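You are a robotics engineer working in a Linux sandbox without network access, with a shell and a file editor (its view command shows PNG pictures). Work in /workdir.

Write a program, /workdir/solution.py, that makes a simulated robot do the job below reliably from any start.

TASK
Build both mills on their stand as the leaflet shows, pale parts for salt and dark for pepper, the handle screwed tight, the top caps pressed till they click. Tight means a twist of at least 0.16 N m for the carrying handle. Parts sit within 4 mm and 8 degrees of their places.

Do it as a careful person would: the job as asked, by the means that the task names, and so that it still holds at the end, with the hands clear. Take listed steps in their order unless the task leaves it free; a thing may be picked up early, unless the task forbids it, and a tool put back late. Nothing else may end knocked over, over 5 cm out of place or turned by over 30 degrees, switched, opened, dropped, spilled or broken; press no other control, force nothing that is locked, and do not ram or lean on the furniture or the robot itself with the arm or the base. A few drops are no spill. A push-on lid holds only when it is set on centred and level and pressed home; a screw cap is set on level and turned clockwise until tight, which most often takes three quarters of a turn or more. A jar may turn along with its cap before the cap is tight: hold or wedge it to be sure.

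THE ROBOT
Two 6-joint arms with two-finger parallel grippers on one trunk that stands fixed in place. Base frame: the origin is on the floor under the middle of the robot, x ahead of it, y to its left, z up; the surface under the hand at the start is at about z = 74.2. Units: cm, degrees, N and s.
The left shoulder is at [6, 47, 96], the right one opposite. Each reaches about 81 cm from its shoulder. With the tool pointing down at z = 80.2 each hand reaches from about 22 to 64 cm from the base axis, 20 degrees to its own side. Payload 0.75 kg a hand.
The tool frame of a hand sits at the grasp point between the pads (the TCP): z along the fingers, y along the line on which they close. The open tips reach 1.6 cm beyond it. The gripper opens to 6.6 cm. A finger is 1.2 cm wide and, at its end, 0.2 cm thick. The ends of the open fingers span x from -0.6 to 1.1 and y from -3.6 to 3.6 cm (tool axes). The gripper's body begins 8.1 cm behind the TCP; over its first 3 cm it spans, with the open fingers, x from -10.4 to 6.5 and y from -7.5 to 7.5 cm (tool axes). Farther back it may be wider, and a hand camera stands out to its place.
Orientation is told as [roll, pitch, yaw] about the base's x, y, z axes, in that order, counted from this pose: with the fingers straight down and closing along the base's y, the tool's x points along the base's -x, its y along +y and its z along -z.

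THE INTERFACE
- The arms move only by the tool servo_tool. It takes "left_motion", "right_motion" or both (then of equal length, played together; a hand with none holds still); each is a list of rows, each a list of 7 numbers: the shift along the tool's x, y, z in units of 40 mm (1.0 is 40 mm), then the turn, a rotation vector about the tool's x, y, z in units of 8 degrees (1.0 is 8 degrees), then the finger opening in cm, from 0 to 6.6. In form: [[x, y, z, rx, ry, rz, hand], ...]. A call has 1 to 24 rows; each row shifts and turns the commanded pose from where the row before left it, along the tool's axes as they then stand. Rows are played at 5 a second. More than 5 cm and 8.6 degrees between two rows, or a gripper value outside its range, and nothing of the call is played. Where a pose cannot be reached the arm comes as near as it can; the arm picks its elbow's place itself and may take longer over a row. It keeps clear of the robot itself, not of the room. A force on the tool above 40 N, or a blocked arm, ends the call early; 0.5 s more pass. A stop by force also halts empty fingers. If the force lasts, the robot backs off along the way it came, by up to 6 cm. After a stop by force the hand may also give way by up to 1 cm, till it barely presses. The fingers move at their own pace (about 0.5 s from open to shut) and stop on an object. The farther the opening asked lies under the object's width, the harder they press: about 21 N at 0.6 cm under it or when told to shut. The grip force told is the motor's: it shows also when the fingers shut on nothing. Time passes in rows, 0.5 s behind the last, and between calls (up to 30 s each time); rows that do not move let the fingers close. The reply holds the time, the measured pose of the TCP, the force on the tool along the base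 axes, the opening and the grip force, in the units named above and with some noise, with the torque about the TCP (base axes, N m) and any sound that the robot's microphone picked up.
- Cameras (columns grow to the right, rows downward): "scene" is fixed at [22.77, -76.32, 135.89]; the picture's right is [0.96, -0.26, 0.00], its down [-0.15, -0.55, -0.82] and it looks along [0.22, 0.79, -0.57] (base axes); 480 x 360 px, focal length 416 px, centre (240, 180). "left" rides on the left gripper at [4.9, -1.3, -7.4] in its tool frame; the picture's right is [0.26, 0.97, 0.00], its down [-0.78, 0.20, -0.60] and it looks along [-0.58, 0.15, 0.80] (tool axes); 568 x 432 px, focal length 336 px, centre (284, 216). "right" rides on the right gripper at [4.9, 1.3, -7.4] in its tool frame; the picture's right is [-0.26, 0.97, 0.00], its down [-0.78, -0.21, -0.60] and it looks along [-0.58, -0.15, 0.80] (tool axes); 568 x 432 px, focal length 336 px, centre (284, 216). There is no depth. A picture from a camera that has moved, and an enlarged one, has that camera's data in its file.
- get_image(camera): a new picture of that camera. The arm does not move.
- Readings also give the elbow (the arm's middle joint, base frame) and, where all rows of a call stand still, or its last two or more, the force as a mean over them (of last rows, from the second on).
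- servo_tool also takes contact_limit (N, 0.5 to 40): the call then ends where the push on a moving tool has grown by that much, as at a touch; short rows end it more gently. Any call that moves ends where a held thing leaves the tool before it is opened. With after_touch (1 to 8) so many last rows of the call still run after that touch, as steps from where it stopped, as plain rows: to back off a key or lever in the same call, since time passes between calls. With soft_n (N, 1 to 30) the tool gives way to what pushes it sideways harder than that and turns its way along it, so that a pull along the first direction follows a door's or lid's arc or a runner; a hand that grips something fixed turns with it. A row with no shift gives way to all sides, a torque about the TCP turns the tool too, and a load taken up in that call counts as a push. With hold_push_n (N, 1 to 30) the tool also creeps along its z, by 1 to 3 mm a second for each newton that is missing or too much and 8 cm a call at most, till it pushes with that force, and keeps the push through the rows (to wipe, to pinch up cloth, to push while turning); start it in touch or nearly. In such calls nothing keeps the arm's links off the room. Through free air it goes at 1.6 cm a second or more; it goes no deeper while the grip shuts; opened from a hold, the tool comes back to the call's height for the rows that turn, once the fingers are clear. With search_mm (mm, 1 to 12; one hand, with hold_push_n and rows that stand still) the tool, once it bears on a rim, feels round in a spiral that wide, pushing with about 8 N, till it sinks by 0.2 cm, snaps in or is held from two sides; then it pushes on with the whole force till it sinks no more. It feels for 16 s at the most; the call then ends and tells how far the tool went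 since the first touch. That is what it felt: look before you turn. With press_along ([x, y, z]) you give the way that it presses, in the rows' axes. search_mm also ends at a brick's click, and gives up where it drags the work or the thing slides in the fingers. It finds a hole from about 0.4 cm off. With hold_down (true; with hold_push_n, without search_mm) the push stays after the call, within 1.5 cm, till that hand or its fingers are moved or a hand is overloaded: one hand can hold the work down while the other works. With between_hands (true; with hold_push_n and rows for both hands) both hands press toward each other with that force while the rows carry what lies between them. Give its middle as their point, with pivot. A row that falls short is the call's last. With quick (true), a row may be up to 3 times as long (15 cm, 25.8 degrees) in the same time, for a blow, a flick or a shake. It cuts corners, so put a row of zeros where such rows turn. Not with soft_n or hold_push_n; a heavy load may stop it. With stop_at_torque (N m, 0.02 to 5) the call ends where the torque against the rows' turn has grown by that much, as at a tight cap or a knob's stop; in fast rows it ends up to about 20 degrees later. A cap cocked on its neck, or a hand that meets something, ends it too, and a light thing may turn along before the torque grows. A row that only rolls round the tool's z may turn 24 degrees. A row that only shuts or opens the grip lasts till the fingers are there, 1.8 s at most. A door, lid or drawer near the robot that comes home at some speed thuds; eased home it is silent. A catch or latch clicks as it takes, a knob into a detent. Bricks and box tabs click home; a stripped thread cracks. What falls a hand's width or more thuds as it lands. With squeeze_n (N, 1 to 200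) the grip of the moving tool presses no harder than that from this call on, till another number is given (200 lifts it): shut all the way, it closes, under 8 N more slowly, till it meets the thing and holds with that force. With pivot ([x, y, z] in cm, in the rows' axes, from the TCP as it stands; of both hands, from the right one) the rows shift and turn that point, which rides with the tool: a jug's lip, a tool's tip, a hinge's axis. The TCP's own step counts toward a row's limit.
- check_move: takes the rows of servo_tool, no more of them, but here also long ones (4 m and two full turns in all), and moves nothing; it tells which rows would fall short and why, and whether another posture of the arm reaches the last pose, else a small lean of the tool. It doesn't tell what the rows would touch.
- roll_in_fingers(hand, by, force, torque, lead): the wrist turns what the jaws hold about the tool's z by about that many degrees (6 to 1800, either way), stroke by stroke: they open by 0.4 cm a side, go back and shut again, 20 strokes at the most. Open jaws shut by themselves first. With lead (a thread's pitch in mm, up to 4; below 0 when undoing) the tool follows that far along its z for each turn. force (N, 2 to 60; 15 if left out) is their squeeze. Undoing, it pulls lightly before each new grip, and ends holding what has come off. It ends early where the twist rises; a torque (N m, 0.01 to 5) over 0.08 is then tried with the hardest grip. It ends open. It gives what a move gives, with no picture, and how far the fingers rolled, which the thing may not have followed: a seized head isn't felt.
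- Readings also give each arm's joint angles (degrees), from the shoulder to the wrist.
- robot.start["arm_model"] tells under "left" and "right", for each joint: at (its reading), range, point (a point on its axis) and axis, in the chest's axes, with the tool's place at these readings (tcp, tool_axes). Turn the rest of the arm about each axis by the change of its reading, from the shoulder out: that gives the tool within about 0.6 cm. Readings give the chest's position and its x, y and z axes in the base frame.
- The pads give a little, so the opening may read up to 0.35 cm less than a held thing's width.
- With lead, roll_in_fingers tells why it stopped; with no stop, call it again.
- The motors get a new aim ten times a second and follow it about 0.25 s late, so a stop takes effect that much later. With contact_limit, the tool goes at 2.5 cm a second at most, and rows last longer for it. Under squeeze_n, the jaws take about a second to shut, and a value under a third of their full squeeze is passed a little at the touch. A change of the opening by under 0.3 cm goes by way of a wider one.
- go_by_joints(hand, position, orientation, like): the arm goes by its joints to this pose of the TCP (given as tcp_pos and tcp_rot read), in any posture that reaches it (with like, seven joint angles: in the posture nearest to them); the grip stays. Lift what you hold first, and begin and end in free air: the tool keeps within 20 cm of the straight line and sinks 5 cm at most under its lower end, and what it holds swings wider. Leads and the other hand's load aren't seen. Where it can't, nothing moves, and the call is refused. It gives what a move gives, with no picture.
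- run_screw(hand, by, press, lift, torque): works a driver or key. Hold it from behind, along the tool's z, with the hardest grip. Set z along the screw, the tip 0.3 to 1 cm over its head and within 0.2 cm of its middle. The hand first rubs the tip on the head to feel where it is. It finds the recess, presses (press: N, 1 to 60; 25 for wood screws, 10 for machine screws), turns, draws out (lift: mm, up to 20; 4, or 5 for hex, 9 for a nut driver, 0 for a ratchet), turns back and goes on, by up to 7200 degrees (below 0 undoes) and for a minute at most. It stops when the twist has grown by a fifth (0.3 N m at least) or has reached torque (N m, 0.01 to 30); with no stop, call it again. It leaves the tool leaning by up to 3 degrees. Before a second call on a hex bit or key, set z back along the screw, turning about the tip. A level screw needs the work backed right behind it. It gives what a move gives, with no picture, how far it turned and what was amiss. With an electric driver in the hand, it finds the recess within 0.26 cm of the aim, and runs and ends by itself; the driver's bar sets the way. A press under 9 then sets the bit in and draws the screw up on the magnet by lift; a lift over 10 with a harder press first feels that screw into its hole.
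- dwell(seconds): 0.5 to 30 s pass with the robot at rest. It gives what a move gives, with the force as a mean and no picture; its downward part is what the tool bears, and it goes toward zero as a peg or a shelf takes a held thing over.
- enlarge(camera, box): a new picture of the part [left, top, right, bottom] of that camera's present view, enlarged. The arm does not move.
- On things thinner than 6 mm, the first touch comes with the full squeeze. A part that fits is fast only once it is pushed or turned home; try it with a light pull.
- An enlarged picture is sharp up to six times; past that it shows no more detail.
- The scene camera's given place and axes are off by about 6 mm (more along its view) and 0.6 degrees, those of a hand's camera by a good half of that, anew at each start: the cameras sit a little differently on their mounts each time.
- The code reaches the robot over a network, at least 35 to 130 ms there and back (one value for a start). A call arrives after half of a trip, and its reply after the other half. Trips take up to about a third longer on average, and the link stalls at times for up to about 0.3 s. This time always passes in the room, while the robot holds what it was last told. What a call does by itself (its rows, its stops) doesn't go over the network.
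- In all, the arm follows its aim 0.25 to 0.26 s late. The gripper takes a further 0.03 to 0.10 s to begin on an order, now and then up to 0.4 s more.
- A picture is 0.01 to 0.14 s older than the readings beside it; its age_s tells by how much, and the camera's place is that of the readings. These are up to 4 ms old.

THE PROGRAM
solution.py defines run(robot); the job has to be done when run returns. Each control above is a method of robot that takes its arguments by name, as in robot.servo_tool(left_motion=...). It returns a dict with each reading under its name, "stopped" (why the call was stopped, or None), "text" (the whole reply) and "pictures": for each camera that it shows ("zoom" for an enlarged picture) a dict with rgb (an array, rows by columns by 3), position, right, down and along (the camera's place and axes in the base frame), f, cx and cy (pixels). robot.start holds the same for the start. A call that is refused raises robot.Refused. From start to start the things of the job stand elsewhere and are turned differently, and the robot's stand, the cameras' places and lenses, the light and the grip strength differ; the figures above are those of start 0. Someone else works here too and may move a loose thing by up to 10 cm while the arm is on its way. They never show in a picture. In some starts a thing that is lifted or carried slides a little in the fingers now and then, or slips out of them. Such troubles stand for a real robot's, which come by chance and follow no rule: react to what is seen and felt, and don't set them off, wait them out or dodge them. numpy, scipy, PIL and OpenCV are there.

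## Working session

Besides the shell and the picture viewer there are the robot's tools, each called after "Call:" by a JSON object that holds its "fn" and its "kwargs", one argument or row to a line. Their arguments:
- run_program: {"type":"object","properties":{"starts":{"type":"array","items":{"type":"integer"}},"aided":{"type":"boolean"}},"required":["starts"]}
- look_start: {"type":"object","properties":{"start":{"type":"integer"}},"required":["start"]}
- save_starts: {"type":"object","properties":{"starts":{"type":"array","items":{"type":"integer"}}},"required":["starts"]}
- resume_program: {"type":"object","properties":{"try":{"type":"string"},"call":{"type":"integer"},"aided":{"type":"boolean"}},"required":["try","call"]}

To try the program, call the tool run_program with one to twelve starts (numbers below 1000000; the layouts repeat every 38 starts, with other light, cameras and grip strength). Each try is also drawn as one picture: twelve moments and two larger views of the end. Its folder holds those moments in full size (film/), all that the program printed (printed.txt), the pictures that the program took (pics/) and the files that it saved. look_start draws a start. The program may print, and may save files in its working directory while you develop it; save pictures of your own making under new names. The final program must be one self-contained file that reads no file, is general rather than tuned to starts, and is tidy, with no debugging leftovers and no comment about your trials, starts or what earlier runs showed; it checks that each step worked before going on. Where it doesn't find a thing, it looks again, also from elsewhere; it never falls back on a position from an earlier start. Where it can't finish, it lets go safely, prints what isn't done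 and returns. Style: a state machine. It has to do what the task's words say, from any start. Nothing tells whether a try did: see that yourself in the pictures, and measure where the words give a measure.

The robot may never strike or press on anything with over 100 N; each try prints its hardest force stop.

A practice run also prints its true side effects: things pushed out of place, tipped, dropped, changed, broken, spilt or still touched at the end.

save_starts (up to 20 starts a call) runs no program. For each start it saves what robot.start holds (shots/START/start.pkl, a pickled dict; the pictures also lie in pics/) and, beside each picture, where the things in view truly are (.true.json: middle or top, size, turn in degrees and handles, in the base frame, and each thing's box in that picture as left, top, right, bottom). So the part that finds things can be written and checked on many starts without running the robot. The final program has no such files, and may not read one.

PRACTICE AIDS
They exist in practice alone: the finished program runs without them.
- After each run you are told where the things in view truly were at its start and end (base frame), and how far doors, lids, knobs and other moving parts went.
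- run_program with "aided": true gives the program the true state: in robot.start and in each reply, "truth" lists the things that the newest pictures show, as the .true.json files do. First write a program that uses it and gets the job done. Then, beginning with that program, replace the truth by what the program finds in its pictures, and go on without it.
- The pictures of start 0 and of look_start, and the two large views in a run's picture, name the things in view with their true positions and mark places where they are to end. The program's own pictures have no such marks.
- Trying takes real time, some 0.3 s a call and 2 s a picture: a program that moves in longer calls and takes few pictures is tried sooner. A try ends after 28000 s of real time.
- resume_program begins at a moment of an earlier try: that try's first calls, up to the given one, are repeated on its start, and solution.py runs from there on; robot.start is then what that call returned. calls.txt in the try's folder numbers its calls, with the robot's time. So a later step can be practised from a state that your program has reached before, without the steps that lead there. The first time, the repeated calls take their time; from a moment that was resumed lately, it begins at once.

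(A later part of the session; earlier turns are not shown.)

```bash
cd /workdir && cat src/f_plan.py src/b_shapes.py
```

```text
# --------------------------------------------------------------------------------------
# Planning grips and ways
# --------------------------------------------------------------------------------------

FINGERTIP, FINGERNAIL, PAD = np.array([[1.0, 0.0, 1.6], [-0.15, 0.0, 1.6], [0.3, 0.0, -0.6]])
TALLEST = 17.3
DECK_FRONT, DECK_TOP = 19.0, 84.0


class Surroundings:
    """Strange things may stand round the kit: only the room over a slope that rises from its rim counts as free."""

    OUTWARD = np.array([turn_z(degrees)[:2, 0] for degrees in range(-90, 91, 15)])
    RIMS = (4.5, 8.0, 12.0)

    def __init__(self, places=()):
        self.places, self.rim = np.reshape(places, (-1, 2)), self.RIMS[0]

    def distance(self, points):
        height = points[:, 2] - TABLE
        if not len(self.places):
            return height - TALLEST
        beyond = (points[:, :2] @ self.OUTWARD.T - (self.places @ self.OUTWARD.T).max(0)).max(1) - self.rim
        return np.max([0.6 * height - 0.8 * beyond, height - 13, self.places[:, 0].min() - 3 - points[:, 0]], axis=0)


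def gaps(spheres, things):
    """How far each sphere stays from the things, the table and the robot's own deck."""
    flat = spheres.reshape(-1, 4)
    distance = np.minimum(flat[:, 2] - TABLE, norm(np.maximum(flat[:, ::2] - [DECK_FRONT, DECK_TOP], 0), axis=1))
    near = distance - flat[:, 3] < TALLEST + 7
    distance[near] = np.min([distance[near]] + [thing.distance(flat[near, :3]) for thing in things], axis=0)
    return (distance - flat[:, 3]).reshape(spheres.shape[:-1])


def bearing(vector):
    return np.degrees(np.arctan2(vector[1], vector[0]))


def lifted(pose, height):
    return pose.moved(UP * height)


def backed(pose, distance):
    return pose.moved(-distance * pose.axis)


def hold(lean, contact, height, depth):
    """The tool in a part's frame: its point `contact` is `height` above the part's base and `depth` beyond its axis."""
    R = leaning(0, lean)
    return Pose(np.array([depth, 0, height]) - R @ contact, R)


def awkwardness(postures, arm):
    """What speaks against working finely in these postures."""
    read = np.degrees(np.array(postures) - arm.joints.local.angles)
    return (np.maximum(20 - read[:, 4].min(), 0) / 8) ** 2 + (np.maximum(45 - read[:, 2].min(), 0) / 12) ** 2 \
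        + (np.maximum(read[:, 1].max() - 60, 0) / 7) ** 2 + (np.abs(read[:, 3]).max() / 130) ** 2


def rate(arm, poses, things, touched, width):
    """The cost of taking the tool through poses, where the fingers may come close to `touched`; inf if it cannot."""
    postures = []
    for pose in poses:
        postures.append(arm.posture_for(pose))
        if postures[-1] is None:
            return np.inf
    spheres = np.array([arm.spheres(q, width) for q in postures])
    body = gaps(spheres[:, FINGERS:], things).min()
    if body < 0.35:
        return np.inf
    fingers = gaps(spheres[:, :FINGERS], [thing for thing in things if thing not in touched]).min()
    if fingers < 0.1:
        return np.inf
    return awkwardness(postures, arm) + 1.5 * max(2.2 - body, 0) ** 2 + 2 * max(0.8 - fingers, 0) ** 2


def best_turn(arm, base, poses_at, things, touched, width):
    """The cheapest way to stand round a thing's axis: its cost, and the thing's frame turned that way."""
    ahead = bearing(base.R.T @ (0.3 * unit(base.p - arm.kinematics.shoulder) - UP))
    best = (np.inf, base)
    for change in sorted(range(-100, 101, 10), key=abs):
        frame, cost = base @ Pose(R=turn_z(ahead + change)), (change / 70) ** 2
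        if cost < best[0]:
            best = min(best, (cost + rate(arm, poses_at(frame), things, touched, width), frame), key=lambda pair: pair[0])
    return best


def sweep(arm, point, grip, things, width):
    """The widest range of headings through which the tool can turn a thing that stands at a point."""
    headings = bearing(point - arm.kinematics.shoulder) + np.arange(-55, 56, 5)
    free = np.array([h for h in headings if rate(arm, [Pose(point + UP * z, turn_z(h)) @ grip for z in (0, 4)], things, [], width) < 2.5])
    widest = max(np.split(free, np.flatnonzero(np.diff(free) > 6) + 1), key=len)
    return (widest[0], widest[-1]) if len(widest) else (0.0, 0.0)


def postures_for(arm, poses):
    postures = [arm.posture_for(pose, 1.0) for pose in poses]
    if any(q is None for q in postures):
        raise Trouble(f"a move is out of the {arm.side} arm's reach")
    return postures


def line(arm, goal, pace=0.8):
    """Postures along the straight way to a pose."""
    start = arm.tool.pose
    count = int(max(norm(goal.p - start.p), np.degrees(norm(goal.minus(start)[3:])) / 3) / pace) + 1
    return postures_for(arm, [start.towards(goal, (k + 1) / count) for k in range(count)])


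def raised(arm, q, height):
    """The posture with the tool lifted to a height, drawn in and leaned as far as that takes; None if there is none."""
    pose = arm.kinematics.pose(q)
    inward = unit((arm.kinematics.shoulder - pose.p) * [1, 1, 0])
    for pull, dip in sorted(product(range(0, 16, 2), (0, 10, 20, 30)), key=lambda pair: pair[0] + 0.3 * pair[1]):
        step = np.r_[UP * (height - pose.p[2]) + pull * inward, np.radians(dip) * np.cross(inward, UP)]
        higher = arm.posture_for(pose.moved(step), 5.0) if step[2] > 0.5 else None
        if higher is not None:
            return higher
    return None


def route(arm, goal, things, other, pace=2.6):
    """Postures to the goal on the lowest way up, across and down that keeps clear; None if there is none."""
    up, down, best = [arm.posture], [goal], (-0.9, None)
    width = max(arm.width, arm.opening)
    for height in np.arange(min(arm.kinematics.pose(q).p[2] for q in up + down), TABLE + 48, 3.0):
        for ladder in (up, down):
            ladder += [q for q in [raised(arm, ladder[0], height)] if q is not None]
        legs = [leg for leg in (up, [up[-1], down[-1]], down[::-1]) if len(leg) > 1]
        fine = up[:1] + [q for leg in legs for q in eased(arm, leg, 1.5)]
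        spheres = np.array([np.vstack([arm.spheres(q, width), arm.load(q)]) for q in fine])
        clear = np.minimum(gaps(spheres, things).min(1), [arm_gap(s, other) - 2 for s in spheres])
        gone = np.r_[0, np.cumsum(norm(np.diff(spheres[:, 0, :3], axis=0), axis=1))]
        wanted = np.minimum(np.minimum(clear[0] + 0.15 * gone, clear[-1] + 0.15 * (gone[-1] - gone)) - 0.3, 2.0)
        spare = (clear - wanted).min()
        if spare > best[0] and clear.min() > min(clear[0], clear[-1], 0.9) - 0.3:
            best = (spare, [q for leg in legs for q in eased(arm, leg, pace) + leg[-1:]][:-1])
        if spare >= 0:
            break
    return best[1]


def viewing(arm, focus, heading, slope, distance):
    """The tool's pose that has the hand's camera look down at a point, clear of the fingers."""
    R = leaning(heading - 9 * arm.sign * np.cos(np.radians(slope)), 64 - slope)
    sight = turn_z(heading) @ [np.cos(np.radians(slope)), 0, -np.sin(np.radians(slope))]
    return Pose(focus - distance * sight - R @ arm.camera.local.p, R)


# --------------------------------------------------------------------------------------
# Shapes of the kit's parts, in cm
# --------------------------------------------------------------------------------------

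class Lathe:
    """A turned surface. Its profile (radius, height, is it a sharp edge) has the solid on its left."""

    def __init__(self, profile, at=(0, 0, 0), opaque=True):
        profile = np.array(profile, float)
        self.r, self.z, self.sharp = profile[:, 0], profile[:, 1], profile[:, 2] > 0
        self.at, self.opaque = np.array(at, float), opaque
        self.normal = unit(np.c_[np.diff(self.z), -np.diff(self.r)])

    def edges(self, eye, step):
        """Points and tangents of the creases and outlines that face the eye."""
        eye = eye - self.at
        far, bearing = np.hypot(eye[0], eye[1]), np.arctan2(eye[1], eye[0])
        points, tangents = [], []
        for i, (r, z) in enumerate(zip(self.r, self.z)):
            if r < 0.05:
                continue
            count = int(np.clip(2 * np.pi * r / step, 10, 72))
            a = (np.arange(count) + 0.5) * 2 * np.pi / count
            sides = self.normal[max(i - 1, 0):i + 1]
            facing = sides[:, :1] * (far * np.cos(a) - r) + sides[:, 1:] * (eye[2] - z) > 0
            keep = facing.any(0) & (self.sharp[i] | ~facing.all(0))
            if not self.opaque and self.sharp[i]:
                keep[:] = True
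            a = a[keep] + bearing
            points.append(np.c_[r * np.cos(a), r * np.sin(a), np.full(len(a), z)])
            tangents.append(np.c_[-np.sin(a), np.cos(a), np.zeros(len(a))])
        for i, (nr, nz) in enumerate(self.normal):
            cosine = (self.r[i] - nz * (eye[2] - self.z[i]) / nr) / far if nr > 0.05 else 2
            if abs(cosine) >= 1:
                continue
            dr, dz = self.r[i + 1] - self.r[i], self.z[i + 1] - self.z[i]
            count = int(np.clip(round(np.hypot(dr, dz) / step), 0, 40))
            t = (np.arange(count) + 0.5) / max(count, 1)
            for a in (bearing + np.arccos(cosine), bearing - np.arccos(cosine)):
                r = self.r[i] + dr * t
                points.append(np.c_[r * np.cos(a), r * np.sin(a), self.z[i] + dz * t])
                tangents.append(np.tile([dr * np.cos(a), dr * np.sin(a), dz], (count, 1)))
        return np.vstack(points) + self.at, np.vstack(tangents)

    def hides(self, points, eye):
        if not self.opaque:
            return np.zeros(len(points), bool)
        p, d = points - self.at, unit(eye - points)
        reach = norm(eye - points, axis=1)[:, None]
        r0, z0 = self.r[:-1] - 0.02 * self.normal[:, 0], self.z[:-1] - 0.02 * self.normal[:, 1]
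        dr, dz = np.diff(self.r), np.diff(self.z)
        dz = np.where(np.abs(dz) < 1e-3, 1e-3, dz)
        slope = dr / dz
        r_here, r_rate = r0 + slope * (p[:, 2:] - z0), slope * d[:, 2:]
        a = (d[:, :2] ** 2).sum(1)[:, None] - r_rate ** 2 + 1e-12
        b = (d[:, :2] * p[:, :2]).sum(1)[:, None] - r_here * r_rate
        c = (p[:, :2] ** 2).sum(1)[:, None] - r_here ** 2
        root = b * b - a * c
        hit = np.zeros(root.shape, bool)
        for sign in (-1, 1):
            t = (-b + sign * np.sqrt(np.maximum(root, 0))) / a
            share = (p[:, 2:] + t * d[:, 2:] - z0) / dz
            hit |= (root > 0) & (t > 0.12) & (t < reach) & (share > 0) & (share < 1)
        return hit.any(1)


class Block:
    """A box with round pockets (x, y, radius) in its top."""

    def __init__(self, low, high, pockets=()):
        self.low, self.high, self.pockets = np.array(low, float), np.array(high, float), pockets

    def edges(self, eye, step):
        points, tangents = [np.zeros((0, 3))], [np.zeros((0, 3))]
        ends = np.array([self.low, self.high])
        facing = np.array([eye < self.low, eye > self.high])
        for k in range(3):
            i, j = (k + 1) % 3, (k + 2) % 3
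            count = int(min((self.high[k] - self.low[k]) / step, 40))
            for a, b in np.ndindex(2, 2):
                on_floor = (i == 2 and a == 0) or (j == 2 and b == 0)
                if count and (facing[a, i] or facing[b, j]) and not on_floor:
                    line = np.empty((count, 3))
                    line[:, i], line[:, j] = ends[a, i], ends[b, j]
                    line[:, k] = np.linspace(self.low[k], self.high[k], count + 2)[1:-1]
                    points.append(line)
                    tangents.append(np.tile(np.eye(3)[k], (count, 1)))
        return np.vstack(points), np.vstack(tangents)

    def hides(self, points, eye):
        d = eye - points + 1e-9
        t0, t1 = (self.low + 0.04 - points) / d, (self.high - 0.04 - points) / d
        enter, leave = np.minimum(t0, t1).max(1), np.maximum(t0, t1).min(1)
        hit = (enter < leave) & (leave > 0) & (enter < 1) & (self.high[2] - self.low[2] > 0.1)
        at_top = points + d * (self.high[2] - points[:, 2:]) / d[:, 2:]
        for x, y, radius in self.pockets:
            hit &= np.hypot(at_top[:, 0] - x, at_top[:, 1] - y) > radius + 0.02
        return hit


class Wires:
    """Straight edges that hide nothing."""

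    def __init__(self, ends):
        self.ends = np.array(ends, float)

    def edges(self, eye, step):
        lines = [np.linspace(a, b, int(norm(b - a) / step) + 3)[1:-1] for a, b in self.ends]
        return np.vstack(lines), np.vstack([np.tile(line[-1] - line[0], (len(line), 1)) for line in lines])

    def hides(self, points, eye):
        return np.zeros(len(points), bool)


class Shape:
    """What a thing looks like (pieces) and the room it takes (bulk: radius, from, to, and for slabs half x, half y)."""

    def __init__(self, pieces, bulk, clarity=1.0):
        self.pieces, self.bulk, self.clarity = pieces, np.array([(*b, 0, 0)[:5] for b in bulk], float), clarity
        self.radius, self.height = (self.bulk[:, 0] + norm(self.bulk[:, 3:], axis=1)).max(), self.bulk[:, 2].max()

    def distance(self, points):
        radius, bottom, top = self.bulk[:, :3].T
        out = norm(np.maximum(np.abs(points[:, None, :2]) - self.bulk[:, 3:], 0), axis=2) - radius
        over = np.maximum(bottom - points[:, 2:], points[:, 2:] - top)
        return (np.hypot(np.maximum(out, 0), np.maximum(over, 0)) + np.minimum(np.maximum(out, over), 0)).min(1)

    def width_at(self, height):
        return 2 * max(radius for radius, bottom, top in self.bulk[:, :3] if bottom <= height <= top)

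    def spheres(self):
        return np.array([(0, 0, z, radius) for radius, bottom, top in self.bulk[:, :3]
                         for z in np.linspace(bottom, top, int((top - bottom) / max(radius, 1)) + 3)[1:-1]])

    def edges(self, eye, step):
        found = [piece.edges(eye, step) for piece in self.pieces]
        return np.vstack([f[0] for f in found]), np.vstack([f[1] for f in found])

    def hides(self, points, eye):
        return np.any([piece.hides(points, eye) for piece in self.pieces], axis=0)


def turned(profile, bulk, opaque=True):
    return Shape([Lathe(profile, opaque=opaque)], bulk, 1.0 if opaque else 0.75)


def pocketed(length, width, top, floor, pockets):
    return [Block((-length / 2, -width / 2, 0), (length / 2, width / 2, top), pockets)] + [
        Lathe([(r + 1, top, 0), (r, top, 1), (r, floor, 1), (0, floor, 0)], (x, y, 0), False) for x, y, r in pockets]


STAND_TOP, SEAT_FLOOR, SEAT_X, SEAT_Y = 2.4, 1.65, 7.5, 0.85
RACK_TOP, RACK_FLOOR, RACK_PITCH = 1.8, 0.6, 6.0

SHAPES = {
    "foot": turned([(0, 0, 0), (2.5, 0, 0), (2.6, 0.15, 0), (2.6, 1.8, 1), (2.42, 1.8, 1), (2.3, 1.68, 1), (2.3, 0.4, 0),
                    (1.6, 0.4, 0), (1.6, 1.3, 1), (1.48, 1.3, 0), (1.4, 1.2, 1), (1.4, 0.4, 0), (0, 0.4, 0)], [(2.6, 0, 1.8)]),
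    "spindle": turned([(0, 0, 0), (1.3, 0, 0), (1.3, 1.0, 0), (0.78, 2.4, 1), (0.3, 2.4, 0), (0.3, 13.45, 0),
                       (0.18, 13.6, 0), (0, 13.6, 0)], [(1.3, 0, 2.4), (0.3, 2.4, 13.6)]),
    "spring": turned([(0.55, 0, 0), (0.68, 0, 0), (0.68, 1.96, 1), (0.55, 1.96, 1), (0.55, 0, 0)], [(0.7, 0, 2.0)]),
    "ring": turned([(1.75, 0, 0), (2.2, 0, 0), (2.2, 2.65, 1), (2.05, 2.8, 0), (1.75, 2.8, 1), (1.75, 0, 0)],
                   [(2.2, 0, 2.8)]),
    "barrel": turned([(2.35, 0, 1), (2.6, 0, 1), (2.6, 7.0, 1), (2.35, 7.0, 1), (2.35, 0, 0)], [(2.6, 0, 7.0)], False),
    "collar": turned([(0.4, 0, 0), (2.2, 0, 0), (2.2, 0.6, 0), (2.6, 0.6, 0), (2.6, 1.58, 1), (0.4, 1.6, 1), (0.4, 0, 0)],
                     [(2.6, 0, 1.6)]),
    "head": turned([(0.4, 0, 0), (2.3, 0, 0), (2.6, 0.5, 0), (2.7, 1.2, 0), (2.7, 1.9, 0), (2.4, 2.7, 0), (1.8, 3.2, 0),
                    (0.4, 3.2, 1), (0.4, 0, 0)], [(2.7, 0, 3.2)]),
    "cap": turned([(0, 0, 0), (0.85, 0, 0), (0.85, 1.3, 1), (0.5, 1.7, 1), (0, 1.7, 0)], [(0.85, 0, 1.7)]),
    "handle": turned([(0, 0, 0), (1.4, 0, 0), (1.4, 1.5, 1), (1.1, 1.8, 1), (0.45, 1.8, 0), (0.45, 13.5, 0), (1.1, 13.5, 0),
                      (1.5, 13.9, 0), (1.5, 16.1, 1), (1.1, 16.5, 0), (0, 16.5, 0)],
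                     [(1.4, 0, 1.8), (0.45, 1.8, 13.5), (1.5, 13.5, 16.5)]),
    "stand": Shape(pocketed(22.4, 9.5, STAND_TOP, SEAT_FLOOR, [(x, SEAT_Y, 2.73) for x in (-SEAT_X, SEAT_X)])
                   + [Block((x - 3.05, -4.25, STAND_TOP), (x + 3.05, -2.45, STAND_TOP + 0.03)) for x in (-SEAT_X, SEAT_X)]
                   + [Lathe([(0.4, STAND_TOP, 0), (0.4, 3.8, 0), (0.28, 4.0, 1), (0, 4.0, 0)], at=(0, SEAT_Y, 0))],
                   [(0.3, 0, STAND_TOP, 10.9, 4.45), (1.25, STAND_TOP, 4.0)]),
    "rack": Shape(pocketed(17.0, 4.4, RACK_TOP, RACK_FLOOR, [(k * RACK_PITCH, 0, 1.45) for k in (-1, 0, 1)]),
                  [(0.3, 0, RACK_TOP, 8.2, 1.9)]),
    "open fingers": Shape([Wires([np.array(line) * [1, side, 1] for side in (-1, 1) for line in (
        [(0.84, 3.54, 1.6), (1.49, 4.81, -1.5)], [(-0.14, 3.3, 1.6), (-1.56, 3.68, -2.5)],
        [(0.95, 3.3, 1.6), (-0.1, 3.3, 1.6)])])], [(5.0, 0, 1.0)]),
}
```

```bash
cd /workdir && cat exp/debug.py; grep -n "" runs/026_start6/out.txt | sed -n 1,140p | cut -c1-260
```

```text
import glob, pickle, builtins, os, time, traceback, sys
np.set_printoptions(precision=2,suppress=True,linewidth=200)
_out=open('out.txt','w')
def log(*a): builtins.print(*a,file=_out,flush=True)
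def print(*a): log('PRINT',*a)
class Spy:
    def __init__(s,robot): s.__dict__.update(robot=robot,start=robot.start,Refused=robot.Refused,n=0,last=None,truth=robot.start.get('truth'),known={})
    def __getattr__(s,name):
        def call(**k):
            r=getattr(s.robot,name)(**k); s.n+=1; s.last=r
            if r.get('truth'): s.truth=r['truth']
            if r.get('stopped') or r.get('heard'): log('   !!',s.n,name,r.get('stopped'),r.get('heard'))
            return r
        return call
def overlay(pic,things):
    im=pic.rgb.copy(); im[pic.blind>0,2]=np.minimum(im[pic.blind>0,2].astype(int)+35,255)
    for t in things:
        for u in Outline(pic,t,things,7.0).uv: cv2.circle(im,tuple(int(v) for v in np.round(u*8)),7,(255,0,0),-1,cv2.LINE_AA,3)
    return im if pic.camera.parent is None else im[::-1,::-1]
def truth_of(job,thing):
    c=[t for t in job.rig.robot.truth or [] if t['name'].split()[-1]==thing.kind]
    if not c: return ''
    t=min(c,key=lambda t:norm(t['centre']-thing.middle)); return 'true %s tilt %s err %s'%(t['centre'],t['tilt'],thing.middle-t['centre'])
os.makedirs('ov',exist_ok=True); os.makedirs('ck',exist_ok=True)
FITS=[0]; _fit=Belief.fit
def fit(self,*a,**k): FITS[0]+=1; return _fit(self,*a,**k)
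Belief.fit=fit
_observe=Job.observe
def observe(self,pictures,subjects):
    part=self.part; n=self.rig.robot.n; b=part.pose; f0=FITS[0]; things=self.kit.things
    if DUMP: checkpoint(self,'obs',([(p.f,p.centre,p.camera,cv2.imencode('.png',p.blind)[1]) for p in pictures],subjects))
    r=_observe(self,pictures,subjects)
    for i,p in enumerate(pictures): cv2.imwrite('ov/%04d_%d.jpg'%(n,i),overlay(p,things)[:,:,::-1])
    log('   see',n,'x%d'%(FITS[0]-f0),'%.2f'%r,''.join(self.rig.cameras[p.camera][0] for p in pictures),*['%s:%s'%(t.kind,'/'.join('%.2f(%d)'%(o.support(),len(o)) for o in (Outline(p,t,things) for p in pictures))) for t in subjects],'moved',part.pose.p-b.p,'tilt %.1f'%part.tilt,truth_of(self,part))
    return r
Job.observe=observe
_settle=Rig.settle
def settle(self,arm,goal,point=np.zeros(3),**k):
    n=self.robot.n; e0=arm.tool.pose.out(point)-goal.out(point); r=_settle(self,arm,goal,point,**k)
    log('   settle',n,'+%d'%(self.robot.n-n),e0,'->',arm.tool.pose.out(point)-goal.out(point),np.degrees(arm.tool.pose.minus(goal)[3:]),r); return r
Rig.settle=settle
_play=Rig.play
def play(self,arm,postures,*a,**k):
    try: return _play(self,arm,postures,*a,**k)
    except Trouble: log('   TEXT',self.reply['text'].replace('\n',' | ')[:1500]); raise
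    finally: log('      play',self.robot.n,arm.side[0],len(postures),'err',arm.joints.pose.p-arm.kinematics.pose(postures[-1]).p,np.degrees(arm.posture-postures[-1]),'F',self.reply[arm.side+'_ft_force'],'M',self.reply[arm.side+'_ft_torque'],'w',arm.width,self.reply[arm.side+'_grasp_force'])
Rig.play=play
_parts=Survey.find_parts
def find_parts(self,*a):
    n=self.rig.robot.n
    with open('ck/%04d_surveypics.pkl'%n,'wb') as f: Pick(f).dump((self.rig,self.kit,a,[(cv2.imencode('.png',p.rgb)[1],p.f,p.centre,p.camera,{k:v for k,v in p.readings.items() if k!='pictures'},cv2.imencode('.png',p.blind)[1]) for p in self.pictures]))
    _parts(self,*a); things=self.kit.things
    for i,p in enumerate(self.pictures): cv2.imwrite('ov/%04d_s%02d.jpg'%(n,i),overlay(p,things)[:,:,::-1])
    log('   FOUND',n,*['%s(%.1f,%.1f,%.1f%s) %.2f/%.1f'%(t.kind,*t.pose.p[:2],t.pose.p[2]-TABLE,' tilt %.0f'%t.tilt if t.tilt>4 else '',support(self.pictures,[t],things),t.shade) for t in things])
Survey.find_parts=find_parts
DUMP=True
class Pick(pickle.Pickler):
    def persistent_id(s,o):
        if isinstance(o,Spy): return 'robot'
        if isinstance(o,dict) and 'rgb' in o and 'along' in o: return 'lens %s %r %r %r'%(np.shape(o['rgb']),float(o['f']),float(o['cx']),float(o['cy']))
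    def reducer_override(s,o):
        if isinstance(o,type) and globals().get(o.__name__) is o and o.__module__!='builtins' and not o.__module__.startswith(('scipy','collections','itertools')): return eval,('__import__("builtins").NS["%s"]'%o.__name__,)
        if isinstance(o,Shape): return eval,('__import__("builtins").NS["SHAPES"]["%s"]'%[k for k,v in SHAPES.items() if v is o][0],)
        return NotImplemented
builtins.NS=globals()
def checkpoint(job,name,extra=None):
    with open('ck/%04d_%s.pkl'%(job.rig.robot.n,name),'wb') as f: Pick(f).dump((job,name,job.rig.robot.n,extra))
def unpickle(path,spy=None):
    def persistent(i):
        if i=='robot': return spy
        shape,rest=i[5:].split(') '); f,cx,cy=map(float,rest.split()); return dict(rgb=np.zeros(eval(shape+')'),np.uint8),f=f,cx=cx,cy=cy,along=0)
    u=pickle.Unpickler(open(path,'rb')); u.persistent_load=persistent; return u.load()
def restore(path,spy):
    job,name,n,extra=unpickle(path,spy); spy.n=n; return job,getattr(job,name)
def drive(job,state,stop=lambda job,state:False):
    t0=time.time()
    try:
        while state and not stop(job,state):
            log(job.rig.robot.n,state.__name__,job.kit.todo[0][:] if job.kit.todo else '','t=%.0f real=%.0f cpu=%.0f'%(job.rig.reply['t'],time.time()-t0,time.process_time()))
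            checkpoint(job,state.__name__); name=state.__name__; state=job.advance(state)
            if name=='choose' and state.__name__=='approach': log('   plan',job.arm.side,job.part.kind,job.part.pose.p,'lean %.0f heading %.0f'%(np.degrees(np.arccos(-job.grip.axis[2])),bearing(job.facing[:,0])),'' if job.goal.step else 'ASIDE %s'%job.goal.point,[(t.kind,s[:]) for t,s in job.errands.items()])
    except Exception: log(traceback.format_exc()); builtins.print(traceback.format_exc()[-300:])
    log('END',job.rig.robot.n,len(job.kit.todo),time.strftime('%H:%M:%S'))
def run(robot):
    log('START',time.strftime('%H:%M:%S'))
    job=Job(Spy(robot)); drive(job,job.survey)
1:START 00:45:41
2:0 survey ('handle', None) t=0 real=0 cpu=0
3:      play 1 r 11 err [-0.06  0.15  0.15] [ 0.18 -0.23 -0.07  0.25 -0.16  0.39] F [5.6, 5.3, 4.9] M [-0.07, 0.29, -0.03] w 6.61 0.1
4:      play 2 l 10 err [-0.08  0.01  0.14] [ 0.23 -0.63  0.23 -0.39 -0.3   0.06] F [4.7, -5.4, 6.2] M [0.23, 0.17, 0.04] w 6.62 0.2
5:      play 7 l 7 err [-0.06  0.26 -0.36] [ 0.05  0.29  0.28  0.33  0.29 -0.11] F [-5.6, 7.1, -2.0] M [0.14, 0.25, 0.04] w 6.62 0.1
6:      play 9 l 8 err [ 0.01 -0.23 -0.05] [ 0.01  0.18 -0.04 -0.66 -0.13  0.26] F [-0.5, 0.6, -6.6] M [-0.03, -0.28, 0.01] w 6.62 0.0
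7:      play 11 l 9 err [-0.06 -0.04 -0.2 ] [ 0.07  0.11  0.24 -0.3  -0.1   0.35] F [-13.7, 2.2, -5.3] M [0.01, -0.21, 0.03] w 6.62 0.0
8:      play 13 l 8 err [ 0.17 -0.02  0.15] [-0.11  0.24 -0.68  0.47  0.32 -0.02] F [-13.0, 8.2, -4.7] M [0.01, 0.11, -0.05] w 6.62 0.0
9:      play 15 l 16 err [ 0.06 -0.1  -0.19] [-0.2   0.49 -0.38  0.36  0.17 -0.08] F [-1.0, 2.1, -8.0] M [-0.17, -0.23, 0.0] w 6.62 0.1
10:      play 17 l 10 err [-0.   -0.03  0.29] [ 0.04 -0.02 -0.53 -0.13  0.55  0.05] F [7.6, -12.8, 3.2] M [0.19, 0.22, 0.04] w 6.62 0.1
11:      play 19 l 7 err [0.02 0.14 0.  ] [ 0.14 -0.15  0.25 -0.03 -0.04  0.36] F [-12.7, 12.9, -6.5] M [-0.2, -0.19, -0.07] w 6.62 0.1
12:      play 21 l 17 err [ 0.02 -0.1   0.08] [-0.27  0.1  -0.28  0.55  0.21 -1.31] F [10.1, -8.7, 0.8] M [0.13, 0.14, 0.07] w 6.62 0.0
13:      play 23 l 10 err [-0.    0.11 -0.  ] [ 0.59 -0.68  0.53 -0.44 -0.63  0.86] F [5.7, -5.8, 4.0] M [-0.11, -0.25, 0.0] w 6.62 0.0
14:      play 24 r 7 err [-0.13 -0.31 -0.31] [-0.26 -0.01  0.53  0.16  0.15 -0.2 ] F [-5.6, -6.8, -1.8] M [-0.26, 0.12, 0.0] w 6.61 0.1
15:      play 26 r 8 err [ 0.05  0.25 -0.02] [ 0.07  0.19 -0.1   0.58 -0.19 -0.11] F [0.0, 1.4, -7.6] M [0.0, -0.25, -0.04] w 6.61 0.0
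16:      play 28 r 9 err [-0.01  0.11 -0.03] [-0.05  0.31 -0.39  0.42  0.48 -0.17] F [-14.1, -1.9, -5.2] M [0.11, -0.24, -0.06] w 6.61 0.1
17:      play 30 r 8 err [ 0.24 -0.14  0.17] [-0.22 -0.01 -0.3  -0.19 -0.05 -0.48] F [-13.2, -8.0, -5.2] M [0.06, 0.03, 0.05] w 6.61 0.0
18:      play 32 r 16 err [-0.07  0.07 -0.17] [ 0.44  0.18 -0.01 -0.68 -0.02  0.5 ] F [-1.6, -2.5, -6.6] M [0.15, -0.22, -0.02] w 6.61 0.1
19:      play 34 r 10 err [-0.09  0.17 -0.01] [ 0.24  0.23 -0.3  -0.06  0.12  0.22] F [7.3, 13.1, 2.7] M [-0.2, 0.22, 0.0] w 6.61 0.1
20:      play 36 r 7 err [-0.13 -0.    0.08] [ 0.09 -0.26  0.29  0.03 -0.06 -0.32] F [-13.0, -12.9, -5.4] M [0.14, -0.2, 0.04] w 6.61 0.0
21:      play 38 r 17 err [ 0.    0.01 -0.02] [-0.06  0.06 -0.05  0.19  0.03  0.64] F [10.4, 9.6, 0.2] M [-0.16, 0.18, -0.03] w 6.61 0.1
22:      play 40 r 10 err [ 0.06 -0.08  0.05] [-0.21 -0.32  0.17 -0.05 -0.31 -0.11] F [6.4, 4.4, 2.6] M [0.09, -0.25, -0.04] w 6.61 0.0
23:   FOUND 40 stand(44.7,1.9,0.0) 0.76/0.0 rack(57.3,-0.2,0.0) 0.83/0.0 head(47.1,-16.5,0.1) 0.87/4.3 head(46.5,18.0,0.1) 0.83/4.8 collar(38.9,19.2,0.0) 0.77/4.8 collar(38.2,-18.6,0.0) 0.74/4.9 handle(35.4,-11.8,0.1) 0.78/4.4 cap(35.5,-4.2,0.0) 0.75/4.7 ring(
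24:40 choose ('handle', None) t=57 real=260 cpu=51
25:   plan left cap [52.46  2.22 74.21] lean 30 heading -24 ASIDE [34.96 10.88 74.15] [('ring', ('ring', 'salt')), ('cap', ('handle', None))]
26:40 approach ('handle', None) t=57 real=296 cpu=64
27:      play 41 l 19 err [-0.29  0.05 -0.17] [-0.24 -0.03  0.26  0.15  0.39 -0.09] F [-8.1, 12.1, 2.8] M [0.22, 0.2, 0.09] w 3.9 0.1
28:   see 42 x1 0.76 l cap:0.76(57) moved [-0.   -0.04 -0.01] tilt 0.0 
29:      play 43 l 5 err [-0.09 -0.12  0.07] [-0.13 -0.02 -0.12 -0.12  0.16 -0.02] F [-11.3, 12.7, 3.8] M [0.16, 0.12, 0.09] w 3.9 0.2
30:   see 44 x1 0.78 l cap:0.78(73) moved [ 0.03  0.01 -0.02] tilt 0.0 
31:44 grasp ('handle', None) t=94 real=326 cpu=65
32:      play 46 l 4 err [0.05 0.02 0.03] [ 0.1  -0.04  0.01 -0.24 -0.08  0.38] F [-13.0, 14.1, 3.3] M [-0.18, -0.17, -0.11] w 3.9 0.1
33:   settle 46 +0 [0.05 0.03 0.05] -> [0.05 0.03 0.05] [-0.05  0.05 -0.15] True
34:      play 48 l 5 err [ 0.06  0.07 -0.6 ] [ 0.03  0.69 -0.17  0.4  -0.32 -0.34] F [7.2, -6.8, -5.7] M [-0.14, -0.12, -0.07] w 1.57 32.9
35:48 carry ('handle', None) t=100 real=333 cpu=65
36:      play 49 l 20 err [0.07 0.02 0.06] [ 0.21 -0.07  0.21 -1.38 -0.1   1.82] F [3.6, -2.4, 4.0] M [0.03, 0.21, -0.14] w 1.57 32.6
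37:   see 52 x1 0.95 lrs cap:0.93(56)/0.00(0)/0.98(10) moved [-0.02  0.18 -0.12] tilt 0.9 
38:52 lower ('handle', None) t=105 real=341 cpu=66
39:      play 53 l 8 err [ 0.    0.04 -0.03] [ 0.01  0.03 -0.04  0.47  0.02 -0.52] F [0.7, 0.8, 4.1] M [0.01, 0.23, -0.19] w 1.57 32.5
40:      play 54 l 4 err [ 0.01 -0.13  0.31] [-0.04 -0.39  0.04 -0.2   0.14  0.06] F [-7.3, 6.8, 10.9] M [0.09, 0.25, -0.22] w 1.57 32.6
41:54 release ('handle', None) t=110 real=348 cpu=66
42:      play 56 l 6 err [ 0.05 -0.04 -0.13] [ 0.08  0.3  -0.16 -0.43  0.08  0.64] F [6.9, -7.8, -7.8] M [0.01, -0.26, 0.17] w 3.89 0.1
43:56 inspect ('handle', None) t=113 real=352 cpu=66
44:   see 58 x1 0.83 lr cap:0.83(68)/0.00(0) moved [-0.02  0.06 -0.01] tilt 0.2 
45:58 choose ('handle', None) t=113 real=354 cpu=66
46:   plan left handle [ 35.38 -11.81  74.21] lean 35 heading -63  [('ring', ('ring', 'salt'))]
47:58 approach ('handle', None) t=113 real=354 cpu=67
48:      play 59 l 11 err [ 0.04  0.32 -0.08] [-0.02 -0.42  0.79  0.88 -0.16 -0.58] F [-7.0, 15.2, -1.7] M [0.0, 0.06, 0.02] w 5.19 0.0
49:   see 60 x1 0.71 l handle:0.71(95) moved [0.03 0.   0.02] tilt 0.1 true [34.6, -11.9, 82.4] tilt 0 err [0.82 0.11 0.08]
50:      play 61 l 6 err [ 0.01 -0.01  0.13] [-0.08 -0.02 -0.24  0.44  0.29 -0.19] F [-8.3, 14.9, -0.5] M [0.26, 0.07, 0.03] w 5.19 0.1
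51:   see 62 x1 0.70 l handle:0.70(113) moved [-0.05  0.06  0.04] tilt 0.1 true [34.6, -11.9, 82.4] tilt 0 err [0.78 0.15 0.12]
52:62 grasp ('handle', None) t=119 real=361 cpu=67
53:      play 64 l 4 err [ 0.06 -0.09  0.09] [ 0.07  0.27 -0.73 -0.29  0.54  0.18] F [-8.3, 17.3, 0.6] M [0.13, -0.01, -0.02] w 5.19 0.0
54:   settle 64 +0 [ 0.06 -0.09  0.1 ] -> [ 0.06 -0.09  0.1 ] [0.01 0.2  0.01] True
55:      play 66 l 5 err [-0.02  0.14 -1.12] [ 0.08  0.71  0.53 -0.22 -0.41  0.12] F [1.3, 0.3, -7.8] M [-0.26, -0.07, -0.01] w 2.73 32.9
56:66 carry ('handle', None) t=126 real=366 cpu=67
57:      play 67 l 15 err [-0.03  0.07  0.43] [ 0.09 -0.36 -0.23 -0.27  0.59 -0.16] F [3.0, -2.2, 3.7] M [0.16, 0.24, 0.01] w 2.58 32.9
58:67 align ('handle', None) t=129 real=370 cpu=67
59:      play 68 l 3 err [-0.05 -0.15 -0.02] [-0.01  0.18 -0.28 -0.52  0.12  0.18] F [2.2, -1.5, 3.2] M [0.23, 0.26, 0.06] w 2.58 33.1
60:      play 69 r 16 err [-0.04 -0.14  0.05] [-0.12 -0.27  0.26 -0.29 -0.23  0.17] F [-5.3, -7.8, 3.9] M [0.09, -0.19, -0.15] w 6.61 0.1
61:   see 72 x3 0.32 lrs handle:0.27(69)/0.22(186)/0.46(156) stand:0.75(2)/0.67(197)/0.61(375) moved [0.32 0.07 0.2 ] tilt 1.7 true [44.9, 0.9, 86.8] tilt 9 err [0.57 0.69 1.24]
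62:72 align ('handle', None) t=135 real=381 cpu=69
63:      play 73 l 2 err [-0.2  -0.14 -0.4 ] [-0.23  0.28  0.24 -0.03 -0.3  -0.1 ] F [11.9, -13.8, -1.1] M [0.25, 0.16, -0.09] w 2.58 33.2
64:   see 76 x3 0.28 lrs handle:0.22(72)/0.26(192)/0.35(161) stand:0.77(6)/0.64(190)/0.59(367) moved [-0.06  0.14 -0.33] tilt 1.8 true [44.7, 1.0, 86.4] tilt 10 err [0.61 0.67 0.89]
65:76 align ('handle', None) t=138 real=389 cpu=71
66:      play 77 l 3 err [ 0.03  0.05 -0.01] [ 0.18  0.03 -0.09 -0.62  0.23  0.46] F [12.3, -13.5, -0.6] M [0.27, 0.14, -0.04] w 2.6 33.4
67:      play 78 r 19 err [-0.12  0.15  0.05] [ 0.27  0.26 -0.5  -0.05  0.55 -0.23] F [0.3, 3.5, 4.2] M [-0.21, 0.06, -0.17] w 6.61 0.1
68:   see 81 x3 0.28 lrs handle:0.28(73)/0.20(200)/0.37(156) stand:0.00(0)/0.76(153)/0.61(374) moved [-0.01  0.07  0.01] tilt 1.0 true [44.9, 1.3, 87.3] tilt 12 err [0.62 0.64 0.8 ]
69:81 align ('handle', None) t=146 real=401 cpu=72
70:      play 82 l 1 err [ 0.08  0.03 -0.12] [ 0.06  0.07  0.19  0.02 -0.41 -0.03] F [13.3, -12.4, -1.0] M [0.18, 0.21, -0.01] w 2.6 32.7
71:      play 84 r 31 err [ 0.18 -0.02  0.26] [-0.22 -0.19 -0.05  0.36  0.26 -0.17] F [2.2, 0.9, 3.5] M [0.04, 0.02, 0.13] w 6.61 0.0
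72:   see 87 x3 0.31 lrs handle:0.25(77)/0.21(183)/0.46(156) stand:0.00(0)/0.66(304)/0.62(370) moved [ 0.13 -0.65  0.16] tilt 2.3 true [44.8, 1.3, 87.2] tilt 13 err [0.71 0.31 0.94]
73:87 align ('handle', None) t=156 real=414 cpu=74
74:      play 88 l 2 err [-0.06  0.07  0.13] [ 0.11 -0.33  0.36 -0.53 -0.18  0.28] F [-9.9, 11.2, -3.1] M [-0.21, -0.13, 0.01] w 2.6 33.1
75:      play 89 r 7 err [-0.28  0.1  -0.17] [ 0.08  0.02  0.51  0.71 -0.08 -0.4 ] F [-12.9, -6.9, 1.1] M [0.1, -0.09, -0.18] w 6.61 0.1
76:   see 92 x3 0.33 lrs handle:0.24(73)/0.25(197)/0.49(155) stand:0.55(2)/0.50(293)/0.63(370) moved [ 0.09 -0.07  0.15] tilt 1.4 true [44.7, 1.6, 87.2] tilt 10 err [0.69 0.31 1.13]
77:      play 94 l 2 err [ 0.02 -0.18  0.32] [-0.02 -0.06 -0.39 -0.41  0.12  0.24] F [2.2, -3.0, 3.4] M [0.22, 0.13, -0.03] w 2.6 33.3
78:      play 95 l 2 err [-0.21  0.08 -0.24] [-0.09 -0.06  0.4  -0.06  0.08 -0.16] F [-4.8, 4.2, -0.1] M [-0.33, -0.17, 0.0] w 2.6 33.4
79:      play 96 l 2 err [ 0.06  0.12 -0.23] [-0.01  0.18  0.01  0.68  0.12 -0.46] F [-9.4, 10.4, 0.0] M [0.04, 0.07, 0.04] w 2.59 32.8
80:      play 97 l 2 err [-0.06  0.11 -0.17] [-0.    0.03  0.14  0.18  0.18  0.1 ] F [-3.4, 4.4, -1.5] M [0.17, 0.08, 0.02] w 2.59 33.2
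81:      play 98 l 2 err [-0.1   0.03 -0.09] [-0.03 -0.06  0.22 -0.11 -0.03  0.22] F [-8.0, 9.7, -3.6] M [0.06, -0.01, -0.02] w 2.59 33.4
82:   settle 93 +5 [ 0.07 -0.1   1.43] -> [-0.12  0.07 -0.09] [-0.19 -0.23  0.07] False
83:98 thread ('handle', None) t=171 real=431 cpu=76
84:      play 99 l 4 err [-0.04 -0.04  0.69] [ 0.06 -0.7   0.05 -0.54  0.09  0.16] F [-3.9, 3.8, 5.8] M [0.33, 0.26, -0.06] w 2.59 33.2
85:99 lower ('handle', None) t=172 real=433 cpu=76
86:99 engage ('handle', None) t=172 real=433 cpu=76
87:      play 100 r 16 err [ 0.01  0.05 -0.05] [-0.15 -0.22  0.3   0.26 -0.52 -0.45] F [5.3, 4.7, 3.2] M [0.24, -0.18, 0.01] w 6.61 0.0
88:      play 101 l 14 err [ 0.29 -0.28  1.11] [ 0.15 -0.69 -0.35 -0.84 -0.51 -0.09] F [-11.4, 10.6, 6.3] M [-0.11, -0.31, 0.18] w 2.56 32.9
89:101 regrip ('handle', None) t=180 real=444 cpu=76
90:   see 103 x3 0.25 l handle:0.25(149) moved [-0.04  0.02  0.01] tilt 1.3 true [52.8, 4.1, 75.6] tilt 90 err [-7.02 -2.77 10.37]
91:PRINT Trouble in 'regrip': the handle is not seen where it should be
92:103 recover ('handle', None) t=181 real=447 cpu=77
93:      play 105 l 5 err [ 0.03 -0.08 -0.17] [ 0.01  0.29 -0.15 -0.21 -0.06  0.06] F [9.4, -8.3, -2.4] M [-0.2, -0.14, 0.2] w 5.16 0.1
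94:105 survey ('handle', None) t=185 real=448 cpu=77
95:      play 106 l 16 err [-0.06 -0.02  0.04] [ 0.35 -0.72  0.51 -0.57 -0.73  1.08] F [5.2, -6.3, 4.2] M [-0.23, -0.18, -0.02] w 6.55 0.1
96:      play 111 l 7 err [ 0.08  0.24 -0.35] [ 0.12  0.18  0.44  0.49 -0.3  -0.73] F [-6.0, 7.6, -2.5] M [0.26, 0.12, -0.04] w 6.55 0.1
97:      play 113 l 7 err [ 0.1  -0.25  0.1 ] [ 0.19  0.01 -0.16 -0.86 -0.27  0.56] F [0.2, -0.6, -7.1] M [0.02, -0.26, 0.02] w 6.55 0.0
98:      play 115 l 9 err [ 0.02 -0.03  0.05] [ 0.08  0.16 -0.33 -0.27  0.33 -0.22] F [-14.7, 3.1, -5.5] M [-0.12, -0.24, 0.06] w 6.55 0.1
99:      play 117 l 8 err [ 0.07  0.18 -0.13] [ 0.1   0.26 -0.19  0.31  0.38  0.49] F [-12.3, 7.9, -4.1] M [-0.08, 0.03, -0.04] w 6.55 0.1
100:      play 119 l 16 err [ 0.12 -0.12 -0.4 ] [-0.4   0.36  0.11  0.97 -0.51 -0.2 ] F [1.6, -2.3, -5.1] M [-0.19, -0.23, 0.0] w 6.55 0.0
101:      play 121 l 10 err [-0.1  -0.03  0.15] [-0.17 -0.08 -0.17  0.04  0.24  0.14] F [6.9, -12.6, 3.3] M [0.2, 0.18, 0.0] w 6.55 0.0
102:      play 123 l 7 err [-0.18  0.06  0.01] [-0.01 -0.27  0.4  -0.26 -0.01 -0.24] F [-10.2, 11.9, -5.5] M [-0.22, -0.12, -0.02] w 6.55 0.1
103:      play 125 l 17 err [-0.08 -0.16  0.08] [-0.17 -0.09  0.02 -0.17 -0.15 -0.62] F [9.6, -8.4, 0.7] M [0.22, 0.21, 0.01] w 6.55 0.1
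104:      play 127 l 10 err [0.18 0.11 0.09] [ 0.88 -0.5   0.28 -0.48 -0.73  1.26] F [6.2, -5.8, 4.3] M [-0.23, -0.2, 0.0] w 6.55 0.0
105:      play 128 r 6 err [ 0.03 -0.36 -0.41] [-0.38  0.3   0.4  -0.28  0.09  0.09] F [-6.5, -6.3, -1.9] M [-0.24, 0.19, 0.06] w 6.61 0.1
106:      play 130 r 7 err [ 0.02  0.14 -0.04] [-0.07  0.03  0.07  0.5  -0.2  -0.29] F [-0.2, 0.8, -5.4] M [0.0, -0.27, -0.07] w 6.61 0.0
107:      play 132 r 9 err [-0.17  0.07  0.04] [ 0.08 -0.05  0.    0.08  0.44  0.19] F [-13.4, -1.0, -5.6] M [0.06, -0.23, -0.06] w 6.61 0.0
108:      play 134 r 8 err [ 0.14 -0.13  0.01] [-0.06 -0.01 -0.03 -0.38 -0.14 -0.26] F [-11.8, -6.1, -4.2] M [-0.07, 0.23, 0.06] w 6.61 0.1
109:      play 136 r 16 err [ 0.19  0.02 -0.33] [ 0.13  0.54 -0.16 -0.67 -0.05 -0.12] F [6.3, 8.8, -0.1] M [0.15, -0.24, -0.01] w 6.61 0.1
110:      play 138 r 10 err [-0.07  0.09  0.18] [ 0.27  0.   -0.35 -0.23  0.33  0.37] F [6.2, 11.3, 3.1] M [-0.17, 0.18, 0.04] w 6.61 0.0
111:      play 140 r 7 err [-0.13 -0.17 -0.03] [-0.07 -0.5   0.8   0.07 -0.39 -0.13] F [-9.2, -10.2, -5.2] M [0.14, -0.19, 0.05] w 6.61 0.1
112:      play 142 r 17 err [-0.01  0.1   0.11] [ 0.04  0.07 -0.34  0.2   0.41  0.6 ] F [10.8, 8.8, 0.6] M [-0.2, 0.2, 0.03] w 6.61 0.1
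113:      play 144 r 9 err [-0.09 -0.12  0.01] [-0.19 -0.87  0.62  0.1  -0.56 -0.24] F [6.4, 3.0, 2.7] M [0.24, -0.14, 0.04] w 6.61 0.0
114:   FOUND 144 stand(44.7,1.9,0.0) 0.77/0.0 rack(57.3,-0.2,0.0) 0.82/0.0 head(47.1,-16.5,0.1) 0.88/4.3 head(46.5,18.0,0.1) 0.83/4.8 collar(38.9,19.2,0.0) 0.75/4.8 cap(35.5,-4.2,0.1) 0.81/4.8 collar(38.3,-18.6,-0.0) 0.73/4.9 ring(29.3,-19.5,0.0) 0.73/3.9 cap(
115:144 choose ('handle', None) t=239 real=547 cpu=131
116:   plan left handle [51.6  -3.68 75.58] lean 75 heading -7 ASIDE [28.96 17.87 74.15] [('handle', ('handle', None)), ('ring', ('ring', 'salt'))]
117:144 approach ('handle', None) t=239 real=554 cpu=138
118:      play 145 l 22 err [-0.54 -0.23 -0.33] [-0.46  0.05  0.49  0.04  0.23 -0.08] F [-19.6, 11.1, 2.3] M [0.18, 0.24, -0.08] w 5.15 0.0
119:   see 146 x1 0.75 l handle:0.75(92) moved [-0.07  0.01  0.  ] tilt 89.9 true [52.8, 4.1, 75.6] tilt 90 err [0.74 0.23 0.  ]
120:      play 147 l 5 err [-0.01  0.   -0.09] [-0.02  0.26 -0.36  0.08  0.28 -0.24] F [-18.5, 11.6, 2.6] M [0.17, 0.21, -0.06] w 5.15 0.1
121:   see 148 x1 0.73 l handle:0.73(107) moved [ 0.22  0.01 -0.01] tilt 90.2 true [52.8, 4.1, 75.6] tilt 90 err [ 0.84  0.28 -0.06]
122:148 grasp ('handle', None) t=276 real=584 cpu=138
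123:      play 150 l 4 err [0.03 0.03 0.01] [-0.   -0.08  0.14  0.11 -0.14 -0.18] F [-18.3, 12.7, 3.8] M [0.2, 0.19, -0.06] w 5.15 0.0
124:   settle 150 +0 [0.02 0.03 0.02] -> [0.02 0.03 0.02] [ 0.04 -0.08  0.18] True
125:      play 152 l 6 err [-0.2   0.08 -1.07] [ 0.02  1.38 -0.73 -0.15  0.44  0.05] F [-2.6, 1.0, -7.8] M [-0.15, -0.2, 0.03] w 2.86 33.3
126:152 carry ('handle', None) t=282 real=591 cpu=138
127:      play 154 l 34 err [ 0.02 -0.17  0.25] [-0.27 -0.13 -0.09 -0.51  0.22  0.3 ] F [8.5, -3.6, -8.0] M [-0.16, 0.02, -0.2] w 2.86 33.3
128:   see 155 x1 0.78 l handle:0.78(74) moved [ 0.18 -0.07 -0.2 ] tilt 1.2 true [28.5, 17.6, 86.2] tilt 1 err [0.66 0.16 0.03]
129:155 lower ('handle', None) t=291 real=602 cpu=138
130:      play 156 l 8 err [0.01 0.05 0.01] [ 0.09  0.06  0.21 -0.38  0.2   0.38] F [-1.5, 0.4, 3.1] M [0.3, -0.05, 0.07] w 2.86 33.7
131:      play 157 l 4 err [ 0.03 -0.04  0.35] [-0.05 -0.46  0.2  -0.51  0.31 -0.52] F [-6.3, 4.3, 9.2] M [0.42, 0.03, 0.05] w 2.86 33.1
132:157 release ('handle', None) t=295 real=609 cpu=138
133:      play 159 l 6 err [ 0.  -0.1  0.2] [-0.22 -0.39  0.1  -0.37 -0.04  0.39] F [8.4, -4.5, -7.7] M [0.25, -0.08, 0.16] w 5.18 0.1
134:159 inspect ('handle', None) t=298 real=613 cpu=139
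135:   see 160 x1 0.81 l handle:0.81(102) moved [-0.05  0.11 -0.01] tilt 0.8 true [28.2, 17.9, 82.4] tilt 0 err [ 0.67 -0.01  0.05]
136:160 choose ('handle', None) t=298 real=614 cpu=139
137:   plan right handle [28.84 17.79 74.2 ] lean 40 heading 71  [('ring', ('ring', 'salt'))]
138:160 approach ('handle', None) t=298 real=615 cpu=139
139:      play 162 l 19 err [-0.16  0.18 -0.07] [ 0.28 -0.21  0.19 -0.21  0.42  0.51] F [1.9, -0.5, -7.4] M [-0.17, -0.12, -0.02] w 6.56 0.0
140:      play 163 r 20 err [ 0.08 -0.19 -0.18] [-0.06  0.16 -0.28 -0.31  0.96  0.11] F [-5.6, -16.4, -0.7] M [-0.24, 0.15, 0.01] w 5.2 0.1
```

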